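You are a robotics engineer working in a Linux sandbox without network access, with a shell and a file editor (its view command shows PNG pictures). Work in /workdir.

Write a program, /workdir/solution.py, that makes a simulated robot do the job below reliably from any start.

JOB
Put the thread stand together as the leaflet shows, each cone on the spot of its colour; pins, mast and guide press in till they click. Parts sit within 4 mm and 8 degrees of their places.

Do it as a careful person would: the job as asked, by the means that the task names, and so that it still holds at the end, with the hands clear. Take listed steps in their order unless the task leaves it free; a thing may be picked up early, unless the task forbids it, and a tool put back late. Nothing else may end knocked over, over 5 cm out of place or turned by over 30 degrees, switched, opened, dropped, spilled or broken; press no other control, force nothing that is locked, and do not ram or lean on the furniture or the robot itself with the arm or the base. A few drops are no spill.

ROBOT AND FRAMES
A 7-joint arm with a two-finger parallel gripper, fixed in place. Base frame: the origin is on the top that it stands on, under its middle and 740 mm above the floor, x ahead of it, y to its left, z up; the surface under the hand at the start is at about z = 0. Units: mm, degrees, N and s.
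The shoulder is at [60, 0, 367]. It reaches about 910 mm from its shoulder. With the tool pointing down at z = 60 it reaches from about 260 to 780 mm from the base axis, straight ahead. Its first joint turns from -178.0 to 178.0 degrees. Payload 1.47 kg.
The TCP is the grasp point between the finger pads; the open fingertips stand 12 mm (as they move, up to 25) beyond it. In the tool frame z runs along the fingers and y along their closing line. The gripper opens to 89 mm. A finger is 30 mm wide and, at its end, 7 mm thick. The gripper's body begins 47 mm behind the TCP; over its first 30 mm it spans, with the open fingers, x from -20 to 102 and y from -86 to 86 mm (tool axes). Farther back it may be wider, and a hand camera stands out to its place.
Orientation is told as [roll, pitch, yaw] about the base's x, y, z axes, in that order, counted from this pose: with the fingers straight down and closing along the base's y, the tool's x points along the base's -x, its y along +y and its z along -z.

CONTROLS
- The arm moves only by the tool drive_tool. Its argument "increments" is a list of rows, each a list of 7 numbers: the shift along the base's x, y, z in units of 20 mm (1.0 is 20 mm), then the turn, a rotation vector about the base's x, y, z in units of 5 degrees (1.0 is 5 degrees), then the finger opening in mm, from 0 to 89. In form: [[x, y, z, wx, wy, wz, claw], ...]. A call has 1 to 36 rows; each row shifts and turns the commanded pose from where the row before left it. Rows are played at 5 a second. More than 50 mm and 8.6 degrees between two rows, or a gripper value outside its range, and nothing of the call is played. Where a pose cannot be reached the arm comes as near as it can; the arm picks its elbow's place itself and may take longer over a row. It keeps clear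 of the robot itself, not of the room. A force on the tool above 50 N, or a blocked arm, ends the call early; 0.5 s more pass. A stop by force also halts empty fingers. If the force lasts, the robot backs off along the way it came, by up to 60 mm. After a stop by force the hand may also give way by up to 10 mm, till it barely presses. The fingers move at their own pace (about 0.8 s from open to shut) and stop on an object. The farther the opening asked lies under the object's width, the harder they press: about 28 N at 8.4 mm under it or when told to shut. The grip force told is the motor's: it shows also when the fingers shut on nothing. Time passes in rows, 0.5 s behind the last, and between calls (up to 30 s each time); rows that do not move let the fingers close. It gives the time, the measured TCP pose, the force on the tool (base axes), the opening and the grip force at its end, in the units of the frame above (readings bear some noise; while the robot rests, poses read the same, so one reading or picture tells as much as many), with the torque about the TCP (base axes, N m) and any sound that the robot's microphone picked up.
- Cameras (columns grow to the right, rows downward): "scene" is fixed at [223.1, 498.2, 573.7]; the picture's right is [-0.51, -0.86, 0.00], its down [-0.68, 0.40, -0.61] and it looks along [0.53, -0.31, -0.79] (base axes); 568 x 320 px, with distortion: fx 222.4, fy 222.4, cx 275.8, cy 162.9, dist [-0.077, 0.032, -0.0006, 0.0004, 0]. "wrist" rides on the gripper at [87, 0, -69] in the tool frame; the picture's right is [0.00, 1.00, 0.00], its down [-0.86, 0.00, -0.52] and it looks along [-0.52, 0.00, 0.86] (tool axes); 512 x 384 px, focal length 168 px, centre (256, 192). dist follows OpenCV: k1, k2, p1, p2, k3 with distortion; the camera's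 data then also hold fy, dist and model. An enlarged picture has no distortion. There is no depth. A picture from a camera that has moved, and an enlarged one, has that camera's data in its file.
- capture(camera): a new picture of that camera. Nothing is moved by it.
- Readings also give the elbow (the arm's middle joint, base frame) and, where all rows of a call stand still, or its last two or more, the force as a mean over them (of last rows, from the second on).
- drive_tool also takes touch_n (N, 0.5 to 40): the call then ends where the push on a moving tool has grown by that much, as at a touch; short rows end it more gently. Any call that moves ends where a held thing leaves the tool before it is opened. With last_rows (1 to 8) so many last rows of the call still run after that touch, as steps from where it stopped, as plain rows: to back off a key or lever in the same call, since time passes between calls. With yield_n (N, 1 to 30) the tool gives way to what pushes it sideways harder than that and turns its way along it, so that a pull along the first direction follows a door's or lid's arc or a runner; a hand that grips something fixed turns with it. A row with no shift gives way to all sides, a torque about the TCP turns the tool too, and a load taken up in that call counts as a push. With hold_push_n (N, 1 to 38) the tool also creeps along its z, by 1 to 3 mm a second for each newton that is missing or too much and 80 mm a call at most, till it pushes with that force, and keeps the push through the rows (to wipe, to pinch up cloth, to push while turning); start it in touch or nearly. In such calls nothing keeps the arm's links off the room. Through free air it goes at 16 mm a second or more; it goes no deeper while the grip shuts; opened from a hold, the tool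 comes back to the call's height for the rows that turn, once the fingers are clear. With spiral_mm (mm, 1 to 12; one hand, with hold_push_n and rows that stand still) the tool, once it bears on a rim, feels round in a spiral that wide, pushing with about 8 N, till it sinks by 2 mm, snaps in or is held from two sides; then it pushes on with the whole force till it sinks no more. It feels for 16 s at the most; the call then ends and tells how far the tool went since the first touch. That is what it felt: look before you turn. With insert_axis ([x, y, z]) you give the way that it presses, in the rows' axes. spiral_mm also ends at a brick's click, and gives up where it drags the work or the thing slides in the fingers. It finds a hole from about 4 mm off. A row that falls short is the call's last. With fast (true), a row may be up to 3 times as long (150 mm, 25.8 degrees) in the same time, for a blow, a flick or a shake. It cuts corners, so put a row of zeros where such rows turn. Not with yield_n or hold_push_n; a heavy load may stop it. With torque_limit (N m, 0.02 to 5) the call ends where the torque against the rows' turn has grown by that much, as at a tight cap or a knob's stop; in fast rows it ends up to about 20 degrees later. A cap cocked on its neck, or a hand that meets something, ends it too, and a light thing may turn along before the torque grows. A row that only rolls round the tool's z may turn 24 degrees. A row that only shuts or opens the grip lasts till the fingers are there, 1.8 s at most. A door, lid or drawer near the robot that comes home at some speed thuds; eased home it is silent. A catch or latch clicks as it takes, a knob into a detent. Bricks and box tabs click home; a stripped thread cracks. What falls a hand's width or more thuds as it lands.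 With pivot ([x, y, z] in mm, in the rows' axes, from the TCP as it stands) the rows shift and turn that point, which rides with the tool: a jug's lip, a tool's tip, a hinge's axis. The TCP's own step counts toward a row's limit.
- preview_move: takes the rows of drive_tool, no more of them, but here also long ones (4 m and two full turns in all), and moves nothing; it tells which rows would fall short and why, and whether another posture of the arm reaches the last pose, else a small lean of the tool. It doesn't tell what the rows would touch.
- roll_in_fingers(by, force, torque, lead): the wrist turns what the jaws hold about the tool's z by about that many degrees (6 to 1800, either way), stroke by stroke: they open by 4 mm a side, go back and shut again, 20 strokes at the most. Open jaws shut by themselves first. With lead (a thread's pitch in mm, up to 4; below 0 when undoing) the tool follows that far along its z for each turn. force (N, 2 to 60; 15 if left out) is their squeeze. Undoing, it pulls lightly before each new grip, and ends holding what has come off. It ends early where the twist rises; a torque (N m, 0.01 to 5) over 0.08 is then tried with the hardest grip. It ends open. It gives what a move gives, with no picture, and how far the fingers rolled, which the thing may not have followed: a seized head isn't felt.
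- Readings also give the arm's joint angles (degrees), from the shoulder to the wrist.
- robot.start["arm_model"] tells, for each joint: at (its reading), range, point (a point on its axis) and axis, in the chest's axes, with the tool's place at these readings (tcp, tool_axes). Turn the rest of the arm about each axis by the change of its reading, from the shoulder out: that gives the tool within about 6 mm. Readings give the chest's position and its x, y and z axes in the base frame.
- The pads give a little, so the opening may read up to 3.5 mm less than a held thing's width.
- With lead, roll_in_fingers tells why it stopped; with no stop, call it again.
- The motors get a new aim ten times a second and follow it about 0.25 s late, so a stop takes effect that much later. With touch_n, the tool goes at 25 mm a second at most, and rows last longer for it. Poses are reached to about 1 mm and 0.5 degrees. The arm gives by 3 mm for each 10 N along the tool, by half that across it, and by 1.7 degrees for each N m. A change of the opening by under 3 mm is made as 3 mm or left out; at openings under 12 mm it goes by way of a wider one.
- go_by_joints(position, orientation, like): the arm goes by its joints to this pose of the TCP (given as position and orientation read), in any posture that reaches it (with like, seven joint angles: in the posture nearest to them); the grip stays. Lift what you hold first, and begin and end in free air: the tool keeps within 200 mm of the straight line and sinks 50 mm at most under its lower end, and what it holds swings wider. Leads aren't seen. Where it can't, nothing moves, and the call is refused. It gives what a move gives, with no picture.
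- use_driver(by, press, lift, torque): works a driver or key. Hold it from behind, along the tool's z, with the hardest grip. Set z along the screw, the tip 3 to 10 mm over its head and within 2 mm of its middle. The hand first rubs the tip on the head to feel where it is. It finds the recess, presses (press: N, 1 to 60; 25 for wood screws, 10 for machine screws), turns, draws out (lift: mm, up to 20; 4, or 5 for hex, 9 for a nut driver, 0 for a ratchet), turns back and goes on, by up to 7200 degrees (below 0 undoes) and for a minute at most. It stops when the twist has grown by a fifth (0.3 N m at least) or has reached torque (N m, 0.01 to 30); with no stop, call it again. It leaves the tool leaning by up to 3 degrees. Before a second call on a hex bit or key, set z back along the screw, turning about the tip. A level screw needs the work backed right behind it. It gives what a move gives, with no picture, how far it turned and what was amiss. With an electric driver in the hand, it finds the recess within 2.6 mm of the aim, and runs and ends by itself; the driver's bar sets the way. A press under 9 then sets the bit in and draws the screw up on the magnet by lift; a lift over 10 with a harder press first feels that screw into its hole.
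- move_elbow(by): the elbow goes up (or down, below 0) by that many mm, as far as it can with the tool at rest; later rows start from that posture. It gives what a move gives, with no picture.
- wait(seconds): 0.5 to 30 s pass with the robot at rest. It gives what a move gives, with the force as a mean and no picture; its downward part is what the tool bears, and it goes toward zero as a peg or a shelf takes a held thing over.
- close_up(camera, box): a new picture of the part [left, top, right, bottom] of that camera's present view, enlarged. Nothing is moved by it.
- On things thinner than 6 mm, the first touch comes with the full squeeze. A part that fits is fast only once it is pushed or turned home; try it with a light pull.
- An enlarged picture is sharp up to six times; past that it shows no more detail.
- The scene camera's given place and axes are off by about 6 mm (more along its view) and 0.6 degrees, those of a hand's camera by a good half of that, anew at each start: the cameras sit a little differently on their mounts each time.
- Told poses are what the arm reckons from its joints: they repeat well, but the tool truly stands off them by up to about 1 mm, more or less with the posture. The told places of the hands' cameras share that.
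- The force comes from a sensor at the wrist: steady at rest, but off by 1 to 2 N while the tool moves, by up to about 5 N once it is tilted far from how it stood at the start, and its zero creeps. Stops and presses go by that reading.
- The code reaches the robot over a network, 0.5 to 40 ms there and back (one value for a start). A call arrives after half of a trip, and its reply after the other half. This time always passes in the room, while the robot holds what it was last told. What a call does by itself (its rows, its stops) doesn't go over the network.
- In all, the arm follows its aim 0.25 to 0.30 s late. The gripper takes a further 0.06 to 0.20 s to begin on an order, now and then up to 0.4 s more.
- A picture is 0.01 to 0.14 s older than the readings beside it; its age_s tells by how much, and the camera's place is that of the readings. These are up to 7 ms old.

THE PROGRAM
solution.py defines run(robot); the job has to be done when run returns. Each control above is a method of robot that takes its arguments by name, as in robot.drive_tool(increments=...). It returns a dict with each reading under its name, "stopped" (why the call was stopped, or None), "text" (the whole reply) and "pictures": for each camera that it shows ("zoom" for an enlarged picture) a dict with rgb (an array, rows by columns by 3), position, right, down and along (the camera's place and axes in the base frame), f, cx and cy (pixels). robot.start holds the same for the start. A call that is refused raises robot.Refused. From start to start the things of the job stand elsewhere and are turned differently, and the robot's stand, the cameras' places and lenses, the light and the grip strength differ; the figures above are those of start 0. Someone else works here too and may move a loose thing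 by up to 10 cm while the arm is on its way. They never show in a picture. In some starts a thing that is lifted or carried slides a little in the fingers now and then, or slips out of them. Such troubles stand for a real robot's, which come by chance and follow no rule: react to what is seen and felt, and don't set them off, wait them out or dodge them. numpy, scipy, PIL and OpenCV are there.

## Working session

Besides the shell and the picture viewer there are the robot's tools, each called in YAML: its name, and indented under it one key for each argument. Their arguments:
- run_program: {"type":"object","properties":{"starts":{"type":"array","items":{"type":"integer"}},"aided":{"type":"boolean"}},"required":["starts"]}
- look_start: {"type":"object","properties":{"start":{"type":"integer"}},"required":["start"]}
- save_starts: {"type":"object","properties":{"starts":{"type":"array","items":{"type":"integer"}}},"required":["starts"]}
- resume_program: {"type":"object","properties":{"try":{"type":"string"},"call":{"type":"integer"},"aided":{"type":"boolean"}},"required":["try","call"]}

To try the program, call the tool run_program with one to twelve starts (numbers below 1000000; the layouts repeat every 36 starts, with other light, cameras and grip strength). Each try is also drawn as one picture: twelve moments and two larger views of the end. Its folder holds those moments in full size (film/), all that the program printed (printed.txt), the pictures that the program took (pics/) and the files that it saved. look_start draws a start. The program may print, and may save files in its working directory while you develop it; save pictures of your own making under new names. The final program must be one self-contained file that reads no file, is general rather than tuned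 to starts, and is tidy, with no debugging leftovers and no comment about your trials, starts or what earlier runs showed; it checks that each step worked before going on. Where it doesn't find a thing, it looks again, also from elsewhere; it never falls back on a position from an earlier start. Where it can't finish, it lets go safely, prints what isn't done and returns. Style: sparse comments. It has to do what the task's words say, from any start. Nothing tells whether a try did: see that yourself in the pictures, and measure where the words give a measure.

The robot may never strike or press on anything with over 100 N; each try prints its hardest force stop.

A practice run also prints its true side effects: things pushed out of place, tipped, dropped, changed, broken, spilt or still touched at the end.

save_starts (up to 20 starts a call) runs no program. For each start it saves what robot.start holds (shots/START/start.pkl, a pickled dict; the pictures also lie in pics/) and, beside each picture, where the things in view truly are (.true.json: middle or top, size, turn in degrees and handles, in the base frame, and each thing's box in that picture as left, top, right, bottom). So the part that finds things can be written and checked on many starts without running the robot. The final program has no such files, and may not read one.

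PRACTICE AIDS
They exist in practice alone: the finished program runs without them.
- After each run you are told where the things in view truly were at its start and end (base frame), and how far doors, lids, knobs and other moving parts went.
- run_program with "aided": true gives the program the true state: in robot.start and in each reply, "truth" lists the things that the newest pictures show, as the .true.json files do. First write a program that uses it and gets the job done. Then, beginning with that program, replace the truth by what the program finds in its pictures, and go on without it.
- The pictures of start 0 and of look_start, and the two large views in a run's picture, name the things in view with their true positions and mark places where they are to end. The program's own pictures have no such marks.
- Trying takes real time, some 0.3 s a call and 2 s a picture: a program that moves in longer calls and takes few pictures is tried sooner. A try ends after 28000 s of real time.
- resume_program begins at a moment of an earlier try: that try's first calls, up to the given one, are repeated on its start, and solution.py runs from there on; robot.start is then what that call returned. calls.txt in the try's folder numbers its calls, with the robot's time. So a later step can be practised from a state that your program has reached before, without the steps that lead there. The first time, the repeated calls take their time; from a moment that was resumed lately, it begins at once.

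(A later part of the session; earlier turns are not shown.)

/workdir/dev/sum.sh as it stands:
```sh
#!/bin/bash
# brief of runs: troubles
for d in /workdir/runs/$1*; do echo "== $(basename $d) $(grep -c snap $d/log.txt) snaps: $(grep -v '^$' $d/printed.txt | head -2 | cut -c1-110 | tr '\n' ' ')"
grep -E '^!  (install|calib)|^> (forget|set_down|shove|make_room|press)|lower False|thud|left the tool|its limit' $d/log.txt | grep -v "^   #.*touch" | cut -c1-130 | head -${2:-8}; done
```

run_program:
  starts: [106,107,108,109,110,111]

```text
start 106: the program ran to its end; ended at 690 s after 699 calls; force stops 0; side effects: none; picture: runs/024_start106/film.png
truly, at the start (base frame, mm): thread stand base middle [493.0, -67.0, 11.0], turned -170.0 degrees; cone holder middle [312.0, 57.0, 23.0], turned 106.0 degrees; red thread cone middle [672.0, -209.0, 50.0], turned -56.0 degrees; cone holder middle [258.0, 157.0, 23.0], turned -165.0 degrees; blue thread cone middle [561.0, -289.0, 50.0], turned 1.0 degrees; spool pin middle [382.0, 225.0, 57.0], turned -42.0 degrees; spool pin middle [426.0, 185.0, 57.0], turned -42.0 degrees; stand mast middle [471.0, 144.0, 111.0], turned -42.0 degrees; thread guide middle [713.0, -323.0, 11.0], turned 40.0 degrees
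truly, at the end (base frame, mm): thread stand base middle [493.0, -67.0, 11.0], turned -170.0 degrees; cone holder middle [556.0, -56.0, 44.0], turned 90.0 degrees; red thread cone middle [555.0, -56.0, 76.0], turned -75.0 degrees; cone holder middle [429.0, -78.0, 44.0], turned 147.0 degrees; blue thread cone middle [429.0, -77.0, 76.0], turned 11.0 degrees; spool pin middle [556.0, -56.0, 56.0], turned -43.0 degrees; stand mast middle [493.0, -67.0, 110.0], turned 10.0 degrees; thread guide middle [493.0, -67.0, 206.0], turned 10.0 degrees; leaflet middle [688.0, 166.0, 133.0], turned -47.0 degrees; parts board middle [426.0, 185.0, 11.0], turned -42.0 degrees
The thread stand is together.

start 107: the program ran to its end; ended at 603 s after 620 calls; force stops 0; side effects: none; picture: runs/024_start107/film.png
truly, at the start (base frame, mm): thread stand base middle [392.0, 387.0, 11.0], turned -159.0 degrees; cone holder middle [291.0, 215.0, 23.0], turned -174.0 degrees; red thread cone middle [492.0, 168.0, 50.0], turned -110.0 degrees; cone holder middle [192.0, 241.0, 23.0], turned -96.0 degrees; blue thread cone middle [643.0, 411.0, 50.0], turned -96.0 degrees; spool pin middle [50.0, 454.0, 57.0], turned -4.0 degrees; spool pin middle [110.0, 450.0, 57.0], turned -4.0 degrees; stand mast middle [170.0, 446.0, 111.0], turned -4.0 degrees; thread guide middle [650.0, 108.0, 11.0], turned 126.0 degrees; leaflet middle [355.0, 608.0, 133.0], turned 0.0 degrees; parts board middle [110.0, 450.0, 11.0], turned -4.0 degrees
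truly, at the end (base frame, mm): thread stand base middle [392.0, 387.0, 11.0], turned -159.0 degrees; cone holder middle [333.0, 364.0, 44.0], turned -161.0 degrees; red thread cone middle [453.0, 411.0, 76.0], turned -81.0 degrees; cone holder middle [452.0, 410.0, 44.0], turned -113.0 degrees; blue thread cone middle [333.0, 363.0, 76.0], turned -75.0 degrees; spool pin middle [452.0, 410.0, 56.0], turned -95.0 degrees; stand mast middle [392.0, 387.0, 110.0], turned 21.0 degrees; thread guide middle [392.0, 387.0, 206.0], turned -159.0 degrees; leaflet middle [355.0, 608.0, 133.0], turned 0.0 degrees; parts board middle [110.0, 450.0, 11.0], turned -4.0 degrees
The thread stand is together.

start 108: the program ran to its end; ended at 767 s after 761 calls; force stops 0; side effects: none; picture: runs/024_start108/film.png
truly, at the start (base frame, mm): thread stand base middle [328.0, -54.0, 11.0], turned -101.0 degrees; cone holder middle [450.0, 123.0, 23.0], turned -101.0 degrees; red thread cone middle [698.0, -48.0, 50.0], turned -16.0 degrees; cone holder middle [316.0, 186.0, 23.0], turned 98.0 degrees; blue thread cone middle [566.0, -44.0, 50.0], turned -152.0 degrees; spool pin middle [128.0, 291.0, 57.0], turned -30.0 degrees; spool pin middle [180.0, 261.0, 57.0], turned -30.0 degrees; stand mast middle [232.0, 231.0, 111.0], turned -30.0 degrees; thread guide middle [608.0, -154.0, 11.0], turned -127.0 degrees; leaflet middle [565.0, 239.0, 133.0], turned -45.0 degrees; parts board middle [180.0, 261.0, 11.0], turned -30.0 degrees
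truly, at the end (base frame, mm): thread stand base middle [328.0, -54.0, 11.0], turned -101.0 degrees; cone holder middle [315.0, -117.0, 44.0], turned -143.0 degrees; red thread cone middle [340.0, 9.0, 76.0], turned 28.0 degrees; cone holder middle [340.0, 9.0, 44.0], turned 100.0 degrees; blue thread cone middle [316.0, -117.0, 76.0], turned -178.0 degrees; spool pin middle [340.0, 9.0, 56.0], turned -131.0 degrees; stand mast middle [328.0, -54.0, 110.0], turned -101.0 degrees; thread guide middle [328.0, -54.0, 206.0], turned -101.0 degrees
The thread stand is together.

start 109: the program ran to its end; ended at 615 s after 634 calls; force stops 0; side effects: none; picture: runs/024_start109/film.png
truly, at the start (base frame, mm): thread stand base middle [513.0, -9.0, 11.0], turned -70.0 degrees; cone holder middle [254.0, 91.0, 23.0], turned 111.0 degrees; red thread cone middle [331.0, -158.0, 50.0], turned 37.0 degrees; cone holder middle [182.0, 298.0, 23.0], turned -1.0 degrees; blue thread cone middle [774.0, -109.0, 50.0], turned 56.0 degrees; spool pin middle [283.0, 201.0, 57.0], turned -40.0 degrees; spool pin middle [329.0, 162.0, 57.0], turned -40.0 degrees; stand mast middle [375.0, 124.0, 111.0], turned -40.0 degrees; thread guide middle [665.0, -242.0, 11.0], turned 117.0 degrees
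truly, at the end (base frame, mm): thread stand base middle [513.0, -9.0, 11.0], turned -70.0 degrees; cone holder middle [491.0, 51.0, 44.0], turned 146.0 degrees; red thread cone middle [492.0, 51.0, 76.0], turned 78.0 degrees; cone holder middle [536.0, -69.0, 44.0], turned -81.0 degrees; blue thread cone middle [535.0, -69.0, 76.0], turned 61.0 degrees; spool pin middle [536.0, -69.0, 56.0], turned -83.0 degrees; stand mast middle [513.0, -9.0, 110.0], turned -70.0 degrees; thread guide middle [513.0, -9.0, 206.0], turned 110.0 degrees; leaflet middle [634.0, 171.0, 133.0], turned -45.0 degrees; parts board middle [329.0, 162.0, 11.0], turned -40.0 degrees
The thread stand is together.

start 110: the program ran to its end; ended at 649 s after 651 calls; force stops 0; side effects: none; picture: runs/024_start110/film.png
truly, at the start (base frame, mm): thread stand base middle [360.0, -45.0, 11.0], turned 35.0 degrees; cone holder middle [187.0, 127.0, 23.0], turned 83.0 degrees; red thread cone middle [554.0, -187.0, 50.0], turned -115.0 degrees; cone holder middle [210.0, 276.0, 23.0], turned 31.0 degrees; blue thread cone middle [569.0, -307.0, 50.0], turned 97.0 degrees; spool pin middle [293.0, 224.0, 57.0], turned -49.0 degrees; spool pin middle [332.0, 178.0, 57.0], turned -49.0 degrees; stand mast middle [371.0, 133.0, 111.0], turned -49.0 degrees; thread guide middle [435.0, -223.0, 11.0], turned 117.0 degrees; parts board middle [332.0, 178.0, 11.0], turned -49.0 degrees; leaflet middle [565.0, 169.0, 133.0], turned -45.0 degrees
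truly, at the end (base frame, mm): thread stand base middle [360.0, -45.0, 11.0], turned 35.0 degrees; cone holder middle [413.0, -8.0, 44.0], turned 39.0 degrees; red thread cone middle [308.0, -80.0, 76.0], turned -158.0 degrees; cone holder middle [308.0, -81.0, 44.0], turned -47.0 degrees; blue thread cone middle [412.0, -8.0, 76.0], turned 128.0 degrees; spool pin middle [413.0, -8.0, 56.0], turned -85.0 degrees; stand mast middle [360.0, -45.0, 110.0], turned -146.0 degrees; thread guide middle [360.0, -45.0, 206.0], turned -146.0 degrees; leaflet middle [565.0, 169.0, 133.0], turned -45.0 degrees; parts board middle [332.0, 178.0, 11.0], turned -49.0 degrees
The thread stand is together.

start 111: the program ran to its end; ended at 607 s after 617 calls; force stops 0; side effects: none; picture: runs/024_start111/film.png
truly, at the start (base frame, mm): thread stand base middle [358.0, -142.0, 11.0], turned 42.0 degrees; cone holder middle [362.0, 35.0, 23.0], turned -54.0 degrees; red thread cone middle [514.0, -40.0, 50.0], turned 38.0 degrees; cone holder middle [263.0, -24.0, 23.0], turned 165.0 degrees; blue thread cone middle [526.0, -151.0, 50.0], turned -143.0 degrees; spool pin middle [203.0, 198.0, 57.0], turned -47.0 degrees; spool pin middle [244.0, 154.0, 57.0], turned -47.0 degrees; stand mast middle [286.0, 111.0, 111.0], turned -47.0 degrees; thread guide middle [668.0, -125.0, 11.0], turned 158.0 degrees
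truly, at the end (base frame, mm): thread stand base middle [358.0, -142.0, 11.0], turned 42.0 degrees; cone holder middle [407.0, -99.0, 44.0], turned -72.0 degrees; red thread cone middle [309.0, -185.0, 76.0], turned -11.0 degrees; cone holder middle [311.0, -184.0, 44.0], turned 101.0 degrees; blue thread cone middle [407.0, -99.0, 76.0], turned -140.0 degrees; spool pin middle [407.0, -99.0, 56.0], turned -119.0 degrees; stand mast middle [358.0, -142.0, 110.0], turned -138.0 degrees; thread guide middle [358.0, -142.0, 206.0], turned -138.0 degrees
The thread stand is together.
```

```bash
cd /workdir; dev/sum.sh 024 10; cat runs/024_start106/printed.txt | head
```

```text
== 024_start106 4 snaps: The thread stand is together. 
> press mast call 309
!  install Lost red
> forget red call 484
== 024_start107 4 snaps: The thread stand is together. 
== 024_start108 4 snaps: The thread stand is together. 
   #106 drive 17 [385.5, 109.0, 184.1] F [0.5, -0.5, -0.4] w 0.0 22.9 heard: thud stopped in row 14: the held thing left the tool;
!  install Lost pin
> forget pin call 106
> press guide call 716
== 024_start109 4 snaps: The thread stand is together. 
== 024_start110 4 snaps: The thread stand is together. 
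   #494 drive 4 [571.1, -307.8, 225.2] F [-0.8, 1.0, 0.2] w 16.8 2.4 heard: thud stopped in row 4: the held thing left the tool; t
!  install Lost blue
> forget blue call 494
== 024_start111 4 snaps: The thread stand is together. 
The thread stand is together.
```

View /workdir/runs/024_start108/film.png

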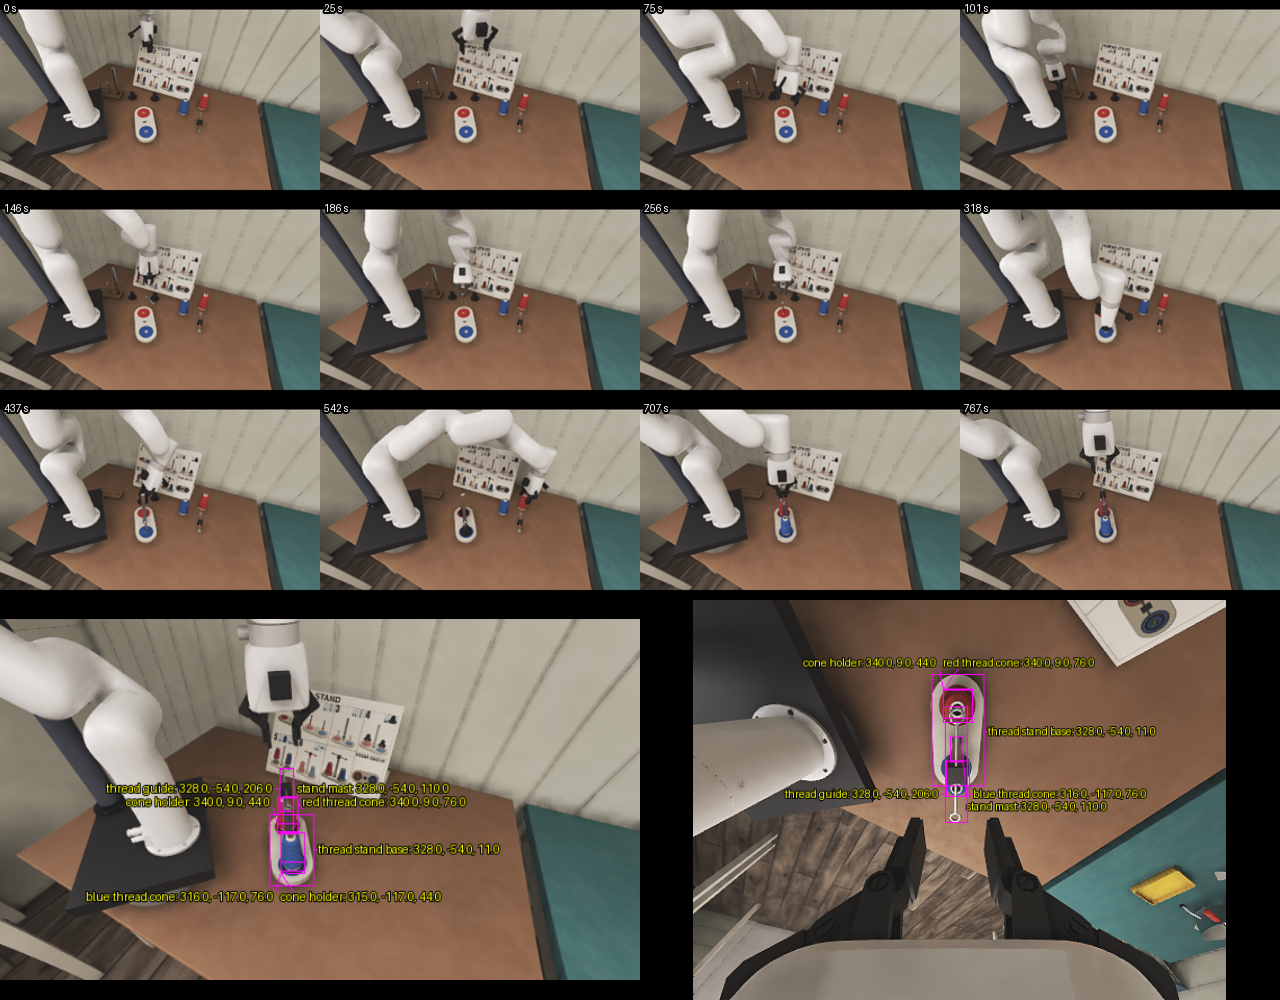

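```bash
cd /workdir; cat dev/src/3_plan.py
```

```text
# ---------------------------------------------------------------- planning

RODS = ("pin", "mast")
TAPERED = ("holder", "red", "blue")
ROUND = ("pin", *TAPERED)
# Per part: the height on its axis that is gripped from above, and how far beyond the TCP that lies.
TOP_GRIP = {"pin": (57, 6), "mast": (165, 6), "holder": (23, 17), "red": (68, 14), "blue": (68, 14), "guide": (12, 16)}
# From the side: heights, best first, and how far the fingertips' leading corner passes the axis.
SIDE_GRIP = {"pin": ((60, 75, 45, 85, 32), (4.2,)), "mast": ((105, 130, 80, 155, 180, 55), (8, 5.2)),
             "holder": ((27, 34), (15, 10)), "red": ((52, 70, 35), (18, 12)), "blue": ((52, 70, 35), (18, 12))}
# Openings to come with and to let go with, and the widths that tell of a good grip.
OPEN = {"pin": 30, "mast": 36, "holder": 60, "red": 72, "blue": 72, "guide": 52}
LOOSE = {"pin": 24, "mast": 30, "holder": 46, "red": 58, "blue": 58, "guide": 42}
WIDTH = {"pin": (6, 16), "mast": (8, 22), "holder": (22, 40), "red": (33, 56), "blue": (33, 56), "guide": (18, 29)}
# How far a part is lowered onto its seat.
STROKE = {"pin": PEG, "mast": PEG, "holder": 83.0, "red": 78.0, "blue": 78.0, "guide": 16.5}
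# Tilts at which a part may be let go on the table, with their costs.
LAYINGS = {"pin": {92: 0}, "mast": {90: 0}, "holder": {0: 0, 20: 2, 35: 5, 111: 25},
           "red": {0: 0, 8: 3, 95.5: 25}, "blue": {0: 0, 8: 3, 95.5: 25}, "guide": {0: 0, 15: 3, 90: 25, 105: 28}}
STANDOFF = 65.0
LIFT = 20.0


def tilted(kind, degrees):
    """The part on the table at the origin, tilted the way that it falls over."""
    pose = turn("x" if kind == "guide" else "y", degrees) @ shift(z=-HEIGHT[kind] / 2)
    return resting(kind, pose)


def opening_for(part):
    """A lying rod is come at with the fingers nearly shut."""
    return OPEN[part.kind] - (10 if part.kind in RODS and not part.upright else 0)


class Grasp:
    """The tool's pose in the part's frame as it holds and as it comes, and where along its z it touches."""

    def __init__(self, height, spin, lean, reach, cost, roll=0, firm=True):
        self.hold = shift(z=height) @ aimed(spin, lean) @ shift(z=-reach)
        self.come = self.hold @ shift(z=reach - abs(roll) / 4) @ turn("x", roll) @ shift(z=-reach)
        self.height, self.spin, self.lean, self.reach, self.cost, self.firm = height, spin, lean, reach, cost, firm
        self.sideways = abs(lean) > 40


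@lru_cache(None)
def grasps(kind):
    """Ways to hold a part; the firm ones are good enough for putting it on its seat."""
    found = []
    spins = range(0, 360, 10 if kind in ROUND else 90 if kind == "mast" else 180)
    height, reach = TOP_GRIP[kind]
    for lean, spin, roll in product(range(-40, 41, 10), spins, (0, -7, 7, -13, 13) if kind == "guide" else (0,)):
        lift = max(0, 16 * abs(np.sin(np.radians(lean))) - 2) if kind in ("guide", "holder") else 0
        cost = (abs(lean) + 2 * abs(roll)) * (0.15 if kind in TAPERED else 0.3)
        found.append(Grasp(height + lift, spin, lean, reach, cost, roll))
    if kind == "guide":
        return found + [Grasp(17.4, spin, lean, fingertip(22) + 3.5, 8 + abs(abs(lean) - 90) / 40, firm=False)
                        for spin in (90, 270) for lean in range(-180, 180, 10) if abs(lean) > 40]
    heights, depths = SIDE_GRIP[kind]
    for (i, height), (j, depth), lean, spin in product(enumerate(heights), enumerate(depths), range(-130, 131, 10), spins):
        if abs(lean) >= 40:
            cos, sin = abs(np.cos(np.radians(lean))), abs(np.sin(np.radians(lean)))
            reach = fingertip(WIDTH[kind][1]) - (depth - 15 * cos) / sin
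            found.append(Grasp(height, spin, lean, reach, 8 + 0.8 * i + j + 8 * cos * (kind in RODS), firm=kind in RODS))
    return found


class Planner:
    def __init__(self, arm, things):
        self.arm, self.things = arm, things
        self.table = None
        self.variety, self.random = 0.0, np.random.default_rng(0)

    def others(self, *skipped):
        return [t for t in self.things if t.pose is not None and t not in skipped]

    def room(self, poses, opening, things, joints=None):
        room = np.concatenate([clearance(apply(some, hand_skin(int(opening))), things)
                               for some in np.array_split(poses, len(poses) // 150 + 1)])
        if joints is not None:
            room = np.minimum(room, clearance(self.arm.links(poses, joints), things, 50.0) + 5)
        return room

    def price(self, poses, opening, things, *offsets):
        """How ill each tool pose suits, with the poses on its way in; inf where it won't do."""
        cost = np.where((poses[:, 2, 2] < 0.1) & (abs(poses[:, 2, 1]) < 0.4), 0, np.inf)
        for stage in (poses, *offsets):
            good = np.flatnonzero(np.isfinite(cost))
            cost[good[apply(stage[good], hand_corners(int(opening)))[..., 2].min(1) < 0.6]] = np.inf
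            good = np.flatnonzero(np.isfinite(cost))
            if not len(good):
                break
            joints, spare = self.arm.solve(stage[good])
            room = np.zeros(len(good))
            if (spare >= 3).any():
                room[spare >= 3] = self.room(stage[good][spare >= 3], opening, things, joints[spare >= 3])
            strain = 0.5 * np.maximum(0, 12.5 - room) + 0.02 * np.maximum(0, 40 - room) + \
                0.15 * np.maximum(0, 18 - spare) + abs(joints[:, 6]) / 400
            cost[good] = np.where(room > 3, np.maximum(cost[good], strain), np.inf)
        return cost + self.variety * self.random.random(len(cost))

    def route(self, start, goal, opening, part=None, hold=None):
        """Three legs from start to goal: up, across as low as is safe, and down; None if there is no way."""
        arm, things = self.arm, self.others(part)
        wide = things + [halo(t) for t in things if t.kind in HEIGHT and t.carrier is None]
        carried = None if part is None else apply(hold, part_skin(part.kind))

        # The arm may stand where it could not be sent in the planned posture.
        exempt = 40 if arm.solve(start[None])[1][0] < 3 else -1

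        def passable(path, margin, among=things, sag=0.0):
            joints, spare = arm.solve(path)
            clear = np.linalg.norm(path[:, :3, 3] - start[:3, 3], axis=1) > exempt
            if (spare[clear] < 1).any() or (abs(np.diff(joints[clear], axis=0)) > 35).any():
                return False
            if part is not None and clearance(apply(path, carried) - (0, 0, sag), among).min() < margin:
                return False
            return self.room(path, opening, among, joints).min() >= margin

        def way_up(end, height, margin):
            for inward, share in [(0, 0), (25, 0), (60, 0), (40, 1), (110, 0), (90, 1), (170, 0), (170, 1)]:
                out = np.sign(450 - end[1]) * inward * np.eye(6)[1]
                top = end + out
                top[2] = height
                leg = np.concatenate([arm.sweep(end, end + share * out), arm.sweep(end + share * out, top)])
                if passable(leg, margin):
                    return top, leg

        a, b = arm.polar(start), arm.polar(goal)
        ends = self.room(np.array([start, goal]), opening, things)
        if part is not None:
            ends = np.minimum(ends, clearance(apply(np.array([start, goal]), carried), things))
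        if apart(start, goal) < 70 and passable(arm.sweep(a, b), min(10, ends.min() - 2)):
            return start[None], arm.sweep(a, b), goal[None]
        for height in np.arange(max(a[2], b[2]), 520, 30):
            up, down = (way_up(end, height, min(room - 1.5, 4)) for end, room in zip((a, b), ends))
            if up is None or down is None:
                continue
            via = (up[0] + down[0]) / 2
            for radius, lean in product((via[1], np.clip(via[1], 340, 520), 420), {via[4], np.clip(via[4], -20, 20)}):
                via[1], via[4] = radius, lean
                across = np.concatenate([arm.sweep(up[0], via), arm.sweep(via, down[0])])
                if passable(across, 18, wide, 20):
                    return up[1], across, down[1][::-1]
        return None

    def seatings(self, part, hold, seat):
        """Tool poses that put the part, held like this, on its seat: poses, costs, and how far above them to come."""
        stroke = STROKE[part.kind]
        poses = np.array([seat @ turn("z", spin) @ hold for spin in np.arange(0, 360, 7.5 if part.kind in ROUND else 180)])
        below = [t for t in self.others(part) if t.carrier is not None and part.kind != "holder"
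                 and np.linalg.norm(t.pose[:2, 3] - seat[:2, 3]) < 10]
        stages = [shift(z=up) @ poses for up in (stroke / 2, stroke + 20)] + [poses @ shift(z=-30)]
        return poses, self.price(poses, LOOSE[part.kind], self.others(part, *below), *stages), stroke + 40

    def handiness(self, part, spots):
        """How roomy and easy to reach each spot is, and how sure to be on the table."""
        outside = (np.c_[spots[:, :2], np.ones(len(spots))] @ self.table.T).max(1) + HEIGHT[part.kind] / 3
        awkward = abs(np.linalg.norm(spots - self.arm.hub, axis=1) - 460) / 4
        return clearance(spots[:, None] + axis_points(0, 65), self.others(part), 0, 150) - awkward - 5 * np.maximum(outside, 0)

    def free_spots(self, part):
        spots = box(np.arange(-100, 800, 30), np.arange(-700, 700, 30), (20,))
        merit, chosen = self.handiness(part, spots), []
        while len(chosen) < 4:
            chosen.append(shift(*spots[merit.argmax(), :2]))
            merit[np.linalg.norm(spots - spots[merit.argmax()], axis=1) < 70] -= 1000
        return chosen

    def layings(self, part, hold, spots):
        """As seatings, for setting the part down on the table."""
        if part.kind != "guide":
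            hold = turn("z", -90 - bearing(hold[:3, 1])) @ hold
        places = [(spot @ turn("z", yaw) @ tilted(part.kind, side * tilt), cost + i / 2)
                  for tilt, cost in LAYINGS[part.kind].items() for side in ((1, -1) if tilt else (1,))
                  for i, spot in enumerate(spots) for yaw in range(0, 360, 30)]
        poses, costs = map(np.array, zip(*places))
        room = clearance(apply(poses, part_skin(part.kind)), self.others(part))
        # A part that lies with its top towards the robot is hard to raise.
        outward = poses[:, :3, 3] - self.arm.hub
        costs = costs + 12 * np.maximum(0, -(poses[:, :3, 2] * outward).sum(1) / np.linalg.norm(outward, axis=1) + 0.4)
        poses = shift(z=1) @ poses @ hold
        costs = costs + self.price(poses, LOOSE[part.kind], self.others(part), poses @ shift(z=-STANDOFF))
        return poses, np.where(room > 10, costs, np.inf), 50

    def stagings(self, part, hold, seat):
        """As layings, best those from where a rod can be taken straight to its seat."""
        poses, costs, above = self.layings(part, hold, self.free_spots(part))
        if part.kind in RODS and seat is not None:
            planner = Planner(self.arm, self.others(part))
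            for i in np.argsort(costs)[:np.isfinite(costs).sum()][:24]:
                laid = Thing(part.kind, poses[i] @ inverse(hold))
                if (costs < 0).sum() < 3 and planner.transfers(laid, partial(planner.seatings, laid, seat=seat), True):
                    costs[i] -= 100
        return poses, costs, above

    def pickings(self, part, ways, things):
        """The tool's poses for these grasps, and their costs."""
        picks = part.pose @ np.array([way.come for way in ways])
        costs = self.price(picks, opening_for(part), things, picks @ shift(z=-STANDOFF / 2),
                           picks @ shift(z=-STANDOFF), shift(z=LIFT) @ picks)
        return picks, costs + [way.cost for way in ways] + (0 if part.upright else 15) * abs(picks[:, 2, 1])

    def cramped(self, part):
        return np.isinf(self.pickings(part, grasps(part.kind), self.others(part))[1]).all()

    def shoves(self, part):
        """Ways to push a part out of a tight place with the shut fingertips, best first: first and last poses."""
        things, points, options = self.others(part), apply(part.pose, part_skin(part.kind)), []
        least = min(clearance(points[None], things)[0], 4) - 2.5
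        leans = (0, -20, 20, -40, 40, -55, 55)
        hands = np.array([shift(y=aside) @ turn("y", -lean) @ turn("x", roll) @ aimed(yaw) @ shift(z=-fingertip(0))
                          for aside, lean, roll, yaw in product((0, -9, 9), leans, leans, range(0, 360, 90))
                          if np.hypot(lean, roll) < 60])
        tips = apply(hands, hand_corners(0))
        hands[:, 2, 3] -= tips[..., 2].min(1)
        hands[:, 0, 3] -= tips[..., 0].max(1, where=tips[..., 2] < 15, initial=0)
        for way, length in product(bearing(part.pose[:3, 2]) + np.arange(0, 360, 22.5), (50, 100)):
            frame = shift(*part.middle[:2]) @ turn("z", way)
            moves = np.array([shift(*share * length * frame[:3, 0]) for share in np.linspace(0, 1, 6)])
            if clearance(apply(moves, points), things).min() < least:
                continue
            local = apply(inverse(frame), points)
            rear = local[abs(local[:, 1]) < 15, 0].min()
            firsts = frame @ shift(rear - 7, 0, points[:, 2].min() + 2) @ hands
            costs = self.price(firsts, 0, things + [part], firsts @ shift(z=-40)) + 10 * (1 + firsts[:, 2, 2])
            good = np.isfinite(costs)
            path = [move @ firsts[good] for move in moves[1:]]
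            costs[good] += self.price(path[-1] @ shift(z=-40), 0, things, *path)
            if np.isfinite(costs.min()):
                moved, first = Thing(part.kind, moves[-1] @ part.pose), firsts[costs.argmin()]
                picking = self.pickings(moved, grasps(part.kind), things)[1].min()
                gain = np.diff(self.handiness(part, np.array([part.middle, moved.middle])))[0]
                if gain > 0 or np.isfinite(picking):
                    options.append((costs.min() / 2 + min(picking, 40) - gain / 3 + length / 25, first, moves[-1] @ first))
        return [option[1:] for option in sorted(options, key=lambda option: option[0])]

    def transfers(self, part, placings, firm):
        """Ways to take the part and put it somewhere, best first: the grasp and the tool's pose above that place."""
        ways = [way for way in grasps(part.kind) if way.firm or not firm]
        picks, costs = self.pickings(part, ways, self.others(part))
        options, known = [], {}
        for i in np.argsort(costs)[:np.isfinite(costs).sum()]:
            if len(options) >= 12 and costs[i] > sorted(o[0] for o in options)[11]:
                break
            way = ways[i]
            key = (way.height, way.lean, way.reach, part.kind in ROUND or way.spin)
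            if key not in known:
                known[key] = placings(way.hold)
            puts, prices, above = known[key]
            for j in np.argsort(prices)[:min(3, np.isfinite(prices).sum())]:
                travel = abs(self.arm.polar(picks[i])[3] - self.arm.polar(puts[j])[3])
                options.append((costs[i] + prices[j] + travel / 400, way, shift(z=above) @ puts[j]))
        return [option[1:] for option in sorted(options, key=lambda option: option[0])]
```

run_program:
  starts: [112,113,114,115,116,117]

```text
start 112: the program ran to its end; ended at 712 s after 733 calls; force stops 0; side effects: none; picture: runs/025_start112/film.png
truly, at the start (base frame, mm): thread stand base middle [394.0, 268.0, 11.0], turned 0.0 degrees; cone holder middle [199.0, 161.0, 23.0], turned -29.0 degrees; red thread cone middle [412.0, 126.0, 50.0], turned -25.0 degrees; cone holder middle [8.0, 314.0, 23.0], turned -25.0 degrees; blue thread cone middle [708.0, 251.0, 50.0], turned 116.0 degrees; spool pin middle [98.0, 333.0, 57.0], turned -17.0 degrees; spool pin middle [155.0, 316.0, 57.0], turned -17.0 degrees; stand mast middle [212.0, 298.0, 111.0], turned -17.0 degrees; thread guide middle [591.0, 81.0, 11.0], turned 134.0 degrees
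truly, at the end (base frame, mm): thread stand base middle [394.0, 268.0, 11.0], turned 0.0 degrees; cone holder middle [329.0, 269.0, 44.0], turned 53.0 degrees; red thread cone middle [329.0, 269.0, 76.0], turned 40.0 degrees; cone holder middle [457.0, 267.0, 44.0], turned -81.0 degrees; blue thread cone middle [458.0, 268.0, 76.0], turned 70.0 degrees; spool pin middle [457.0, 267.0, 56.0], turned -56.0 degrees; stand mast middle [394.0, 268.0, 110.0], turned 0.0 degrees; thread guide middle [394.0, 268.0, 206.0], turned 180.0 degrees; leaflet middle [473.0, 494.0, 133.0], turned -1.0 degrees; parts board middle [155.0, 316.0, 11.0], turned -17.0 degrees
The thread stand is together.

start 113: the program ran to its end; ended at 651 s after 648 calls; force stops 0; side effects: none; picture: runs/025_start113/film.png
truly, at the start (base frame, mm): thread stand base middle [459.0, 8.0, 11.0], turned -113.0 degrees; cone holder middle [246.0, 103.0, 23.0], turned 76.0 degrees; red thread cone middle [592.0, -133.0, 50.0], turned -84.0 degrees; cone holder middle [344.0, 136.0, 23.0], turned -136.0 degrees; blue thread cone middle [758.0, -27.0, 50.0], turned 15.0 degrees; spool pin middle [289.0, 316.0, 57.0], turned -45.0 degrees; spool pin middle [331.0, 273.0, 57.0], turned -45.0 degrees; stand mast middle [373.0, 231.0, 111.0], turned -45.0 degrees; thread guide middle [417.0, -216.0, 11.0], turned 108.0 degrees; leaflet middle [570.0, 285.0, 133.0], turned -44.0 degrees
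truly, at the end (base frame, mm): thread stand base middle [459.0, 8.0, 11.0], turned -113.0 degrees; cone holder middle [434.0, -50.0, 44.0], turned 37.0 degrees; red thread cone middle [483.0, 67.0, 76.0], turned -63.0 degrees; cone holder middle [484.0, 68.0, 44.0], turned -156.0 degrees; blue thread cone middle [436.0, -51.0, 76.0], turned 12.0 degrees; spool pin middle [484.0, 68.0, 56.0], turned -129.0 degrees; stand mast middle [459.0, 8.0, 110.0], turned -113.0 degrees; thread guide middle [459.0, 8.0, 206.0], turned -113.0 degrees; leaflet middle [570.0, 285.0, 133.0], turned -44.0 degrees; parts board middle [331.0, 273.0, 11.0], turned -45.0 degrees
The thread stand is together.

start 114: the program ran to its end; ended at 632 s after 651 calls; force stops 0; side effects: none; picture: runs/025_start114/film.png
truly, at the start (base frame, mm): thread stand base middle [368.0, 17.0, 11.0], turned -49.0 degrees; cone holder middle [455.0, 101.0, 23.0], turned -122.0 degrees; red thread cone middle [717.0, -129.0, 50.0], turned -160.0 degrees; cone holder middle [172.0, 35.0, 23.0], turned -54.0 degrees; blue thread cone middle [571.0, -67.0, 50.0], turned -102.0 degrees; spool pin middle [155.0, 300.0, 57.0], turned -55.0 degrees; spool pin middle [189.0, 250.0, 57.0], turned -55.0 degrees; stand mast middle [223.0, 201.0, 111.0], turned -55.0 degrees; thread guide middle [322.0, -207.0, 11.0], turned 121.0 degrees; leaflet middle [538.0, 258.0, 133.0], turned -43.0 degrees
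truly, at the end (base frame, mm): thread stand base middle [368.0, 17.0, 11.0], turned -49.0 degrees; cone holder middle [410.0, -32.0, 44.0], turned -140.0 degrees; red thread cone middle [327.0, 66.0, 76.0], turned -126.0 degrees; cone holder middle [327.0, 66.0, 44.0], turned 15.0 degrees; blue thread cone middle [410.0, -30.0, 76.0], turned -98.0 degrees; spool pin middle [409.0, -32.0, 56.0], turned -123.0 degrees; stand mast middle [368.0, 17.0, 110.0], turned -49.0 degrees; thread guide middle [368.0, 17.0, 206.0], turned 131.0 degrees; leaflet middle [538.0, 258.0, 133.0], turned -43.0 degrees
The thread stand is together.

start 115: the program ran to its end; ended at 602 s after 612 calls; force stops 0; side effects: none; picture: runs/025_start115/film.png
truly, at the start (base frame, mm): thread stand base middle [326.0, 291.0, 11.0], turned -176.0 degrees; cone holder middle [-108.0, 315.0, 23.0], turned -4.0 degrees; red thread cone middle [596.0, 382.0, 50.0], turned 154.0 degrees; cone holder middle [133.0, 249.0, 23.0], turned -89.0 degrees; blue thread cone middle [433.0, 426.0, 50.0], turned -83.0 degrees; spool pin middle [19.0, 426.0, 57.0], turned -6.0 degrees; spool pin middle [78.0, 419.0, 57.0], turned -6.0 degrees; stand mast middle [138.0, 413.0, 111.0], turned -6.0 degrees; thread guide middle [558.0, 214.0, 11.0], turned 100.0 degrees
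truly, at the end (base frame, mm): thread stand base middle [326.0, 291.0, 11.0], turned -176.0 degrees; cone holder middle [262.0, 287.0, 44.0], turned -6.0 degrees; red thread cone middle [390.0, 296.0, 76.0], turned 158.0 degrees; cone holder middle [390.0, 297.0, 44.0], turned -122.0 degrees; blue thread cone middle [264.0, 287.0, 76.0], turned -95.0 degrees; spool pin middle [390.0, 297.0, 56.0], turned -97.0 degrees; stand mast middle [326.0, 291.0, 110.0], turned 4.0 degrees; thread guide middle [326.0, 291.0, 206.0], turned -176.0 degrees; leaflet middle [290.0, 595.0, 133.0], turned 2.0 degrees; parts board middle [78.0, 419.0, 11.0], turned -6.0 degrees
The thread stand is together.

start 116: the program ran to its end; ended at 589 s after 596 calls; force stops 0; side effects: none; picture: runs/025_start116/film.png
truly, at the start (base frame, mm): thread stand base middle [289.0, -82.0, 11.0], turned -120.0 degrees; cone holder middle [232.0, 441.0, 23.0], turned -8.0 degrees; red thread cone middle [425.0, 110.0, 50.0], turned 55.0 degrees; cone holder middle [176.0, 92.0, 23.0], turned 66.0 degrees; blue thread cone middle [552.0, -74.0, 50.0], turned 59.0 degrees; spool pin middle [240.0, 279.0, 57.0], turned -42.0 degrees; spool pin middle [285.0, 240.0, 57.0], turned -42.0 degrees; stand mast middle [330.0, 200.0, 111.0], turned -42.0 degrees; thread guide middle [440.0, -230.0, 11.0], turned -131.0 degrees
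truly, at the end (base frame, mm): thread stand base middle [289.0, -82.0, 11.0], turned -120.0 degrees; cone holder middle [321.0, -27.0, 44.0], turned -86.0 degrees; red thread cone middle [321.0, -27.0, 76.0], turned 31.0 degrees; cone holder middle [258.0, -139.0, 44.0], turned -7.0 degrees; blue thread cone middle [257.0, -139.0, 76.0], turned 22.0 degrees; spool pin middle [321.0, -27.0, 56.0], turned -134.0 degrees; stand mast middle [289.0, -82.0, 110.0], turned -120.0 degrees; thread guide middle [289.0, -82.0, 206.0], turned -120.0 degrees
The thread stand is together.

start 117: the program ran to its end; ended at 632 s after 634 calls; force stops 0; side effects: none; picture: runs/025_start117/film.png
truly, at the start (base frame, mm): thread stand base middle [438.0, -150.0, 11.0], turned 48.0 degrees; cone holder middle [291.0, 23.0, 23.0], turned -173.0 degrees; red thread cone middle [625.0, -48.0, 50.0], turned 18.0 degrees; cone holder middle [361.0, -55.0, 23.0], turned -137.0 degrees; blue thread cone middle [499.0, 21.0, 50.0], turned 44.0 degrees; spool pin middle [364.0, 218.0, 57.0], turned -46.0 degrees; spool pin middle [406.0, 175.0, 57.0], turned -46.0 degrees; stand mast middle [448.0, 132.0, 111.0], turned -46.0 degrees; thread guide middle [630.0, -231.0, 11.0], turned -134.0 degrees; leaflet middle [649.0, 159.0, 133.0], turned -46.0 degrees; parts board middle [406.0, 175.0, 11.0], turned -46.0 degrees
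truly, at the end (base frame, mm): thread stand base middle [438.0, -150.0, 11.0], turned 48.0 degrees; cone holder middle [395.0, -198.0, 44.0], turned 149.0 degrees; red thread cone middle [394.0, -198.0, 76.0], turned -9.0 degrees; cone holder middle [481.0, -103.0, 44.0], turned -165.0 degrees; blue thread cone middle [481.0, -103.0, 76.0], turned -80.0 degrees; spool pin middle [481.0, -103.0, 56.0], turned -86.0 degrees; stand mast middle [438.0, -150.0, 110.0], turned -132.0 degrees; thread guide middle [438.0, -150.0, 206.0], turned -132.0 degrees
The thread stand is together.
```

```bash
cd /workdir; dev/sum.sh 025 10
```

```text
== 025_start112 4 snaps: The thread stand is together. 
< lower False
< lower False
> press guide call 694
== 025_start113 4 snaps: The thread stand is together. 
> press guide call 604
== 025_start114 4 snaps: The thread stand is together. 
> press mast call 291
== 025_start115 4 snaps: The thread stand is together. 
== 025_start116 4 snaps: The thread stand is together. 
== 025_start117 4 snaps: The thread stand is together. 
```

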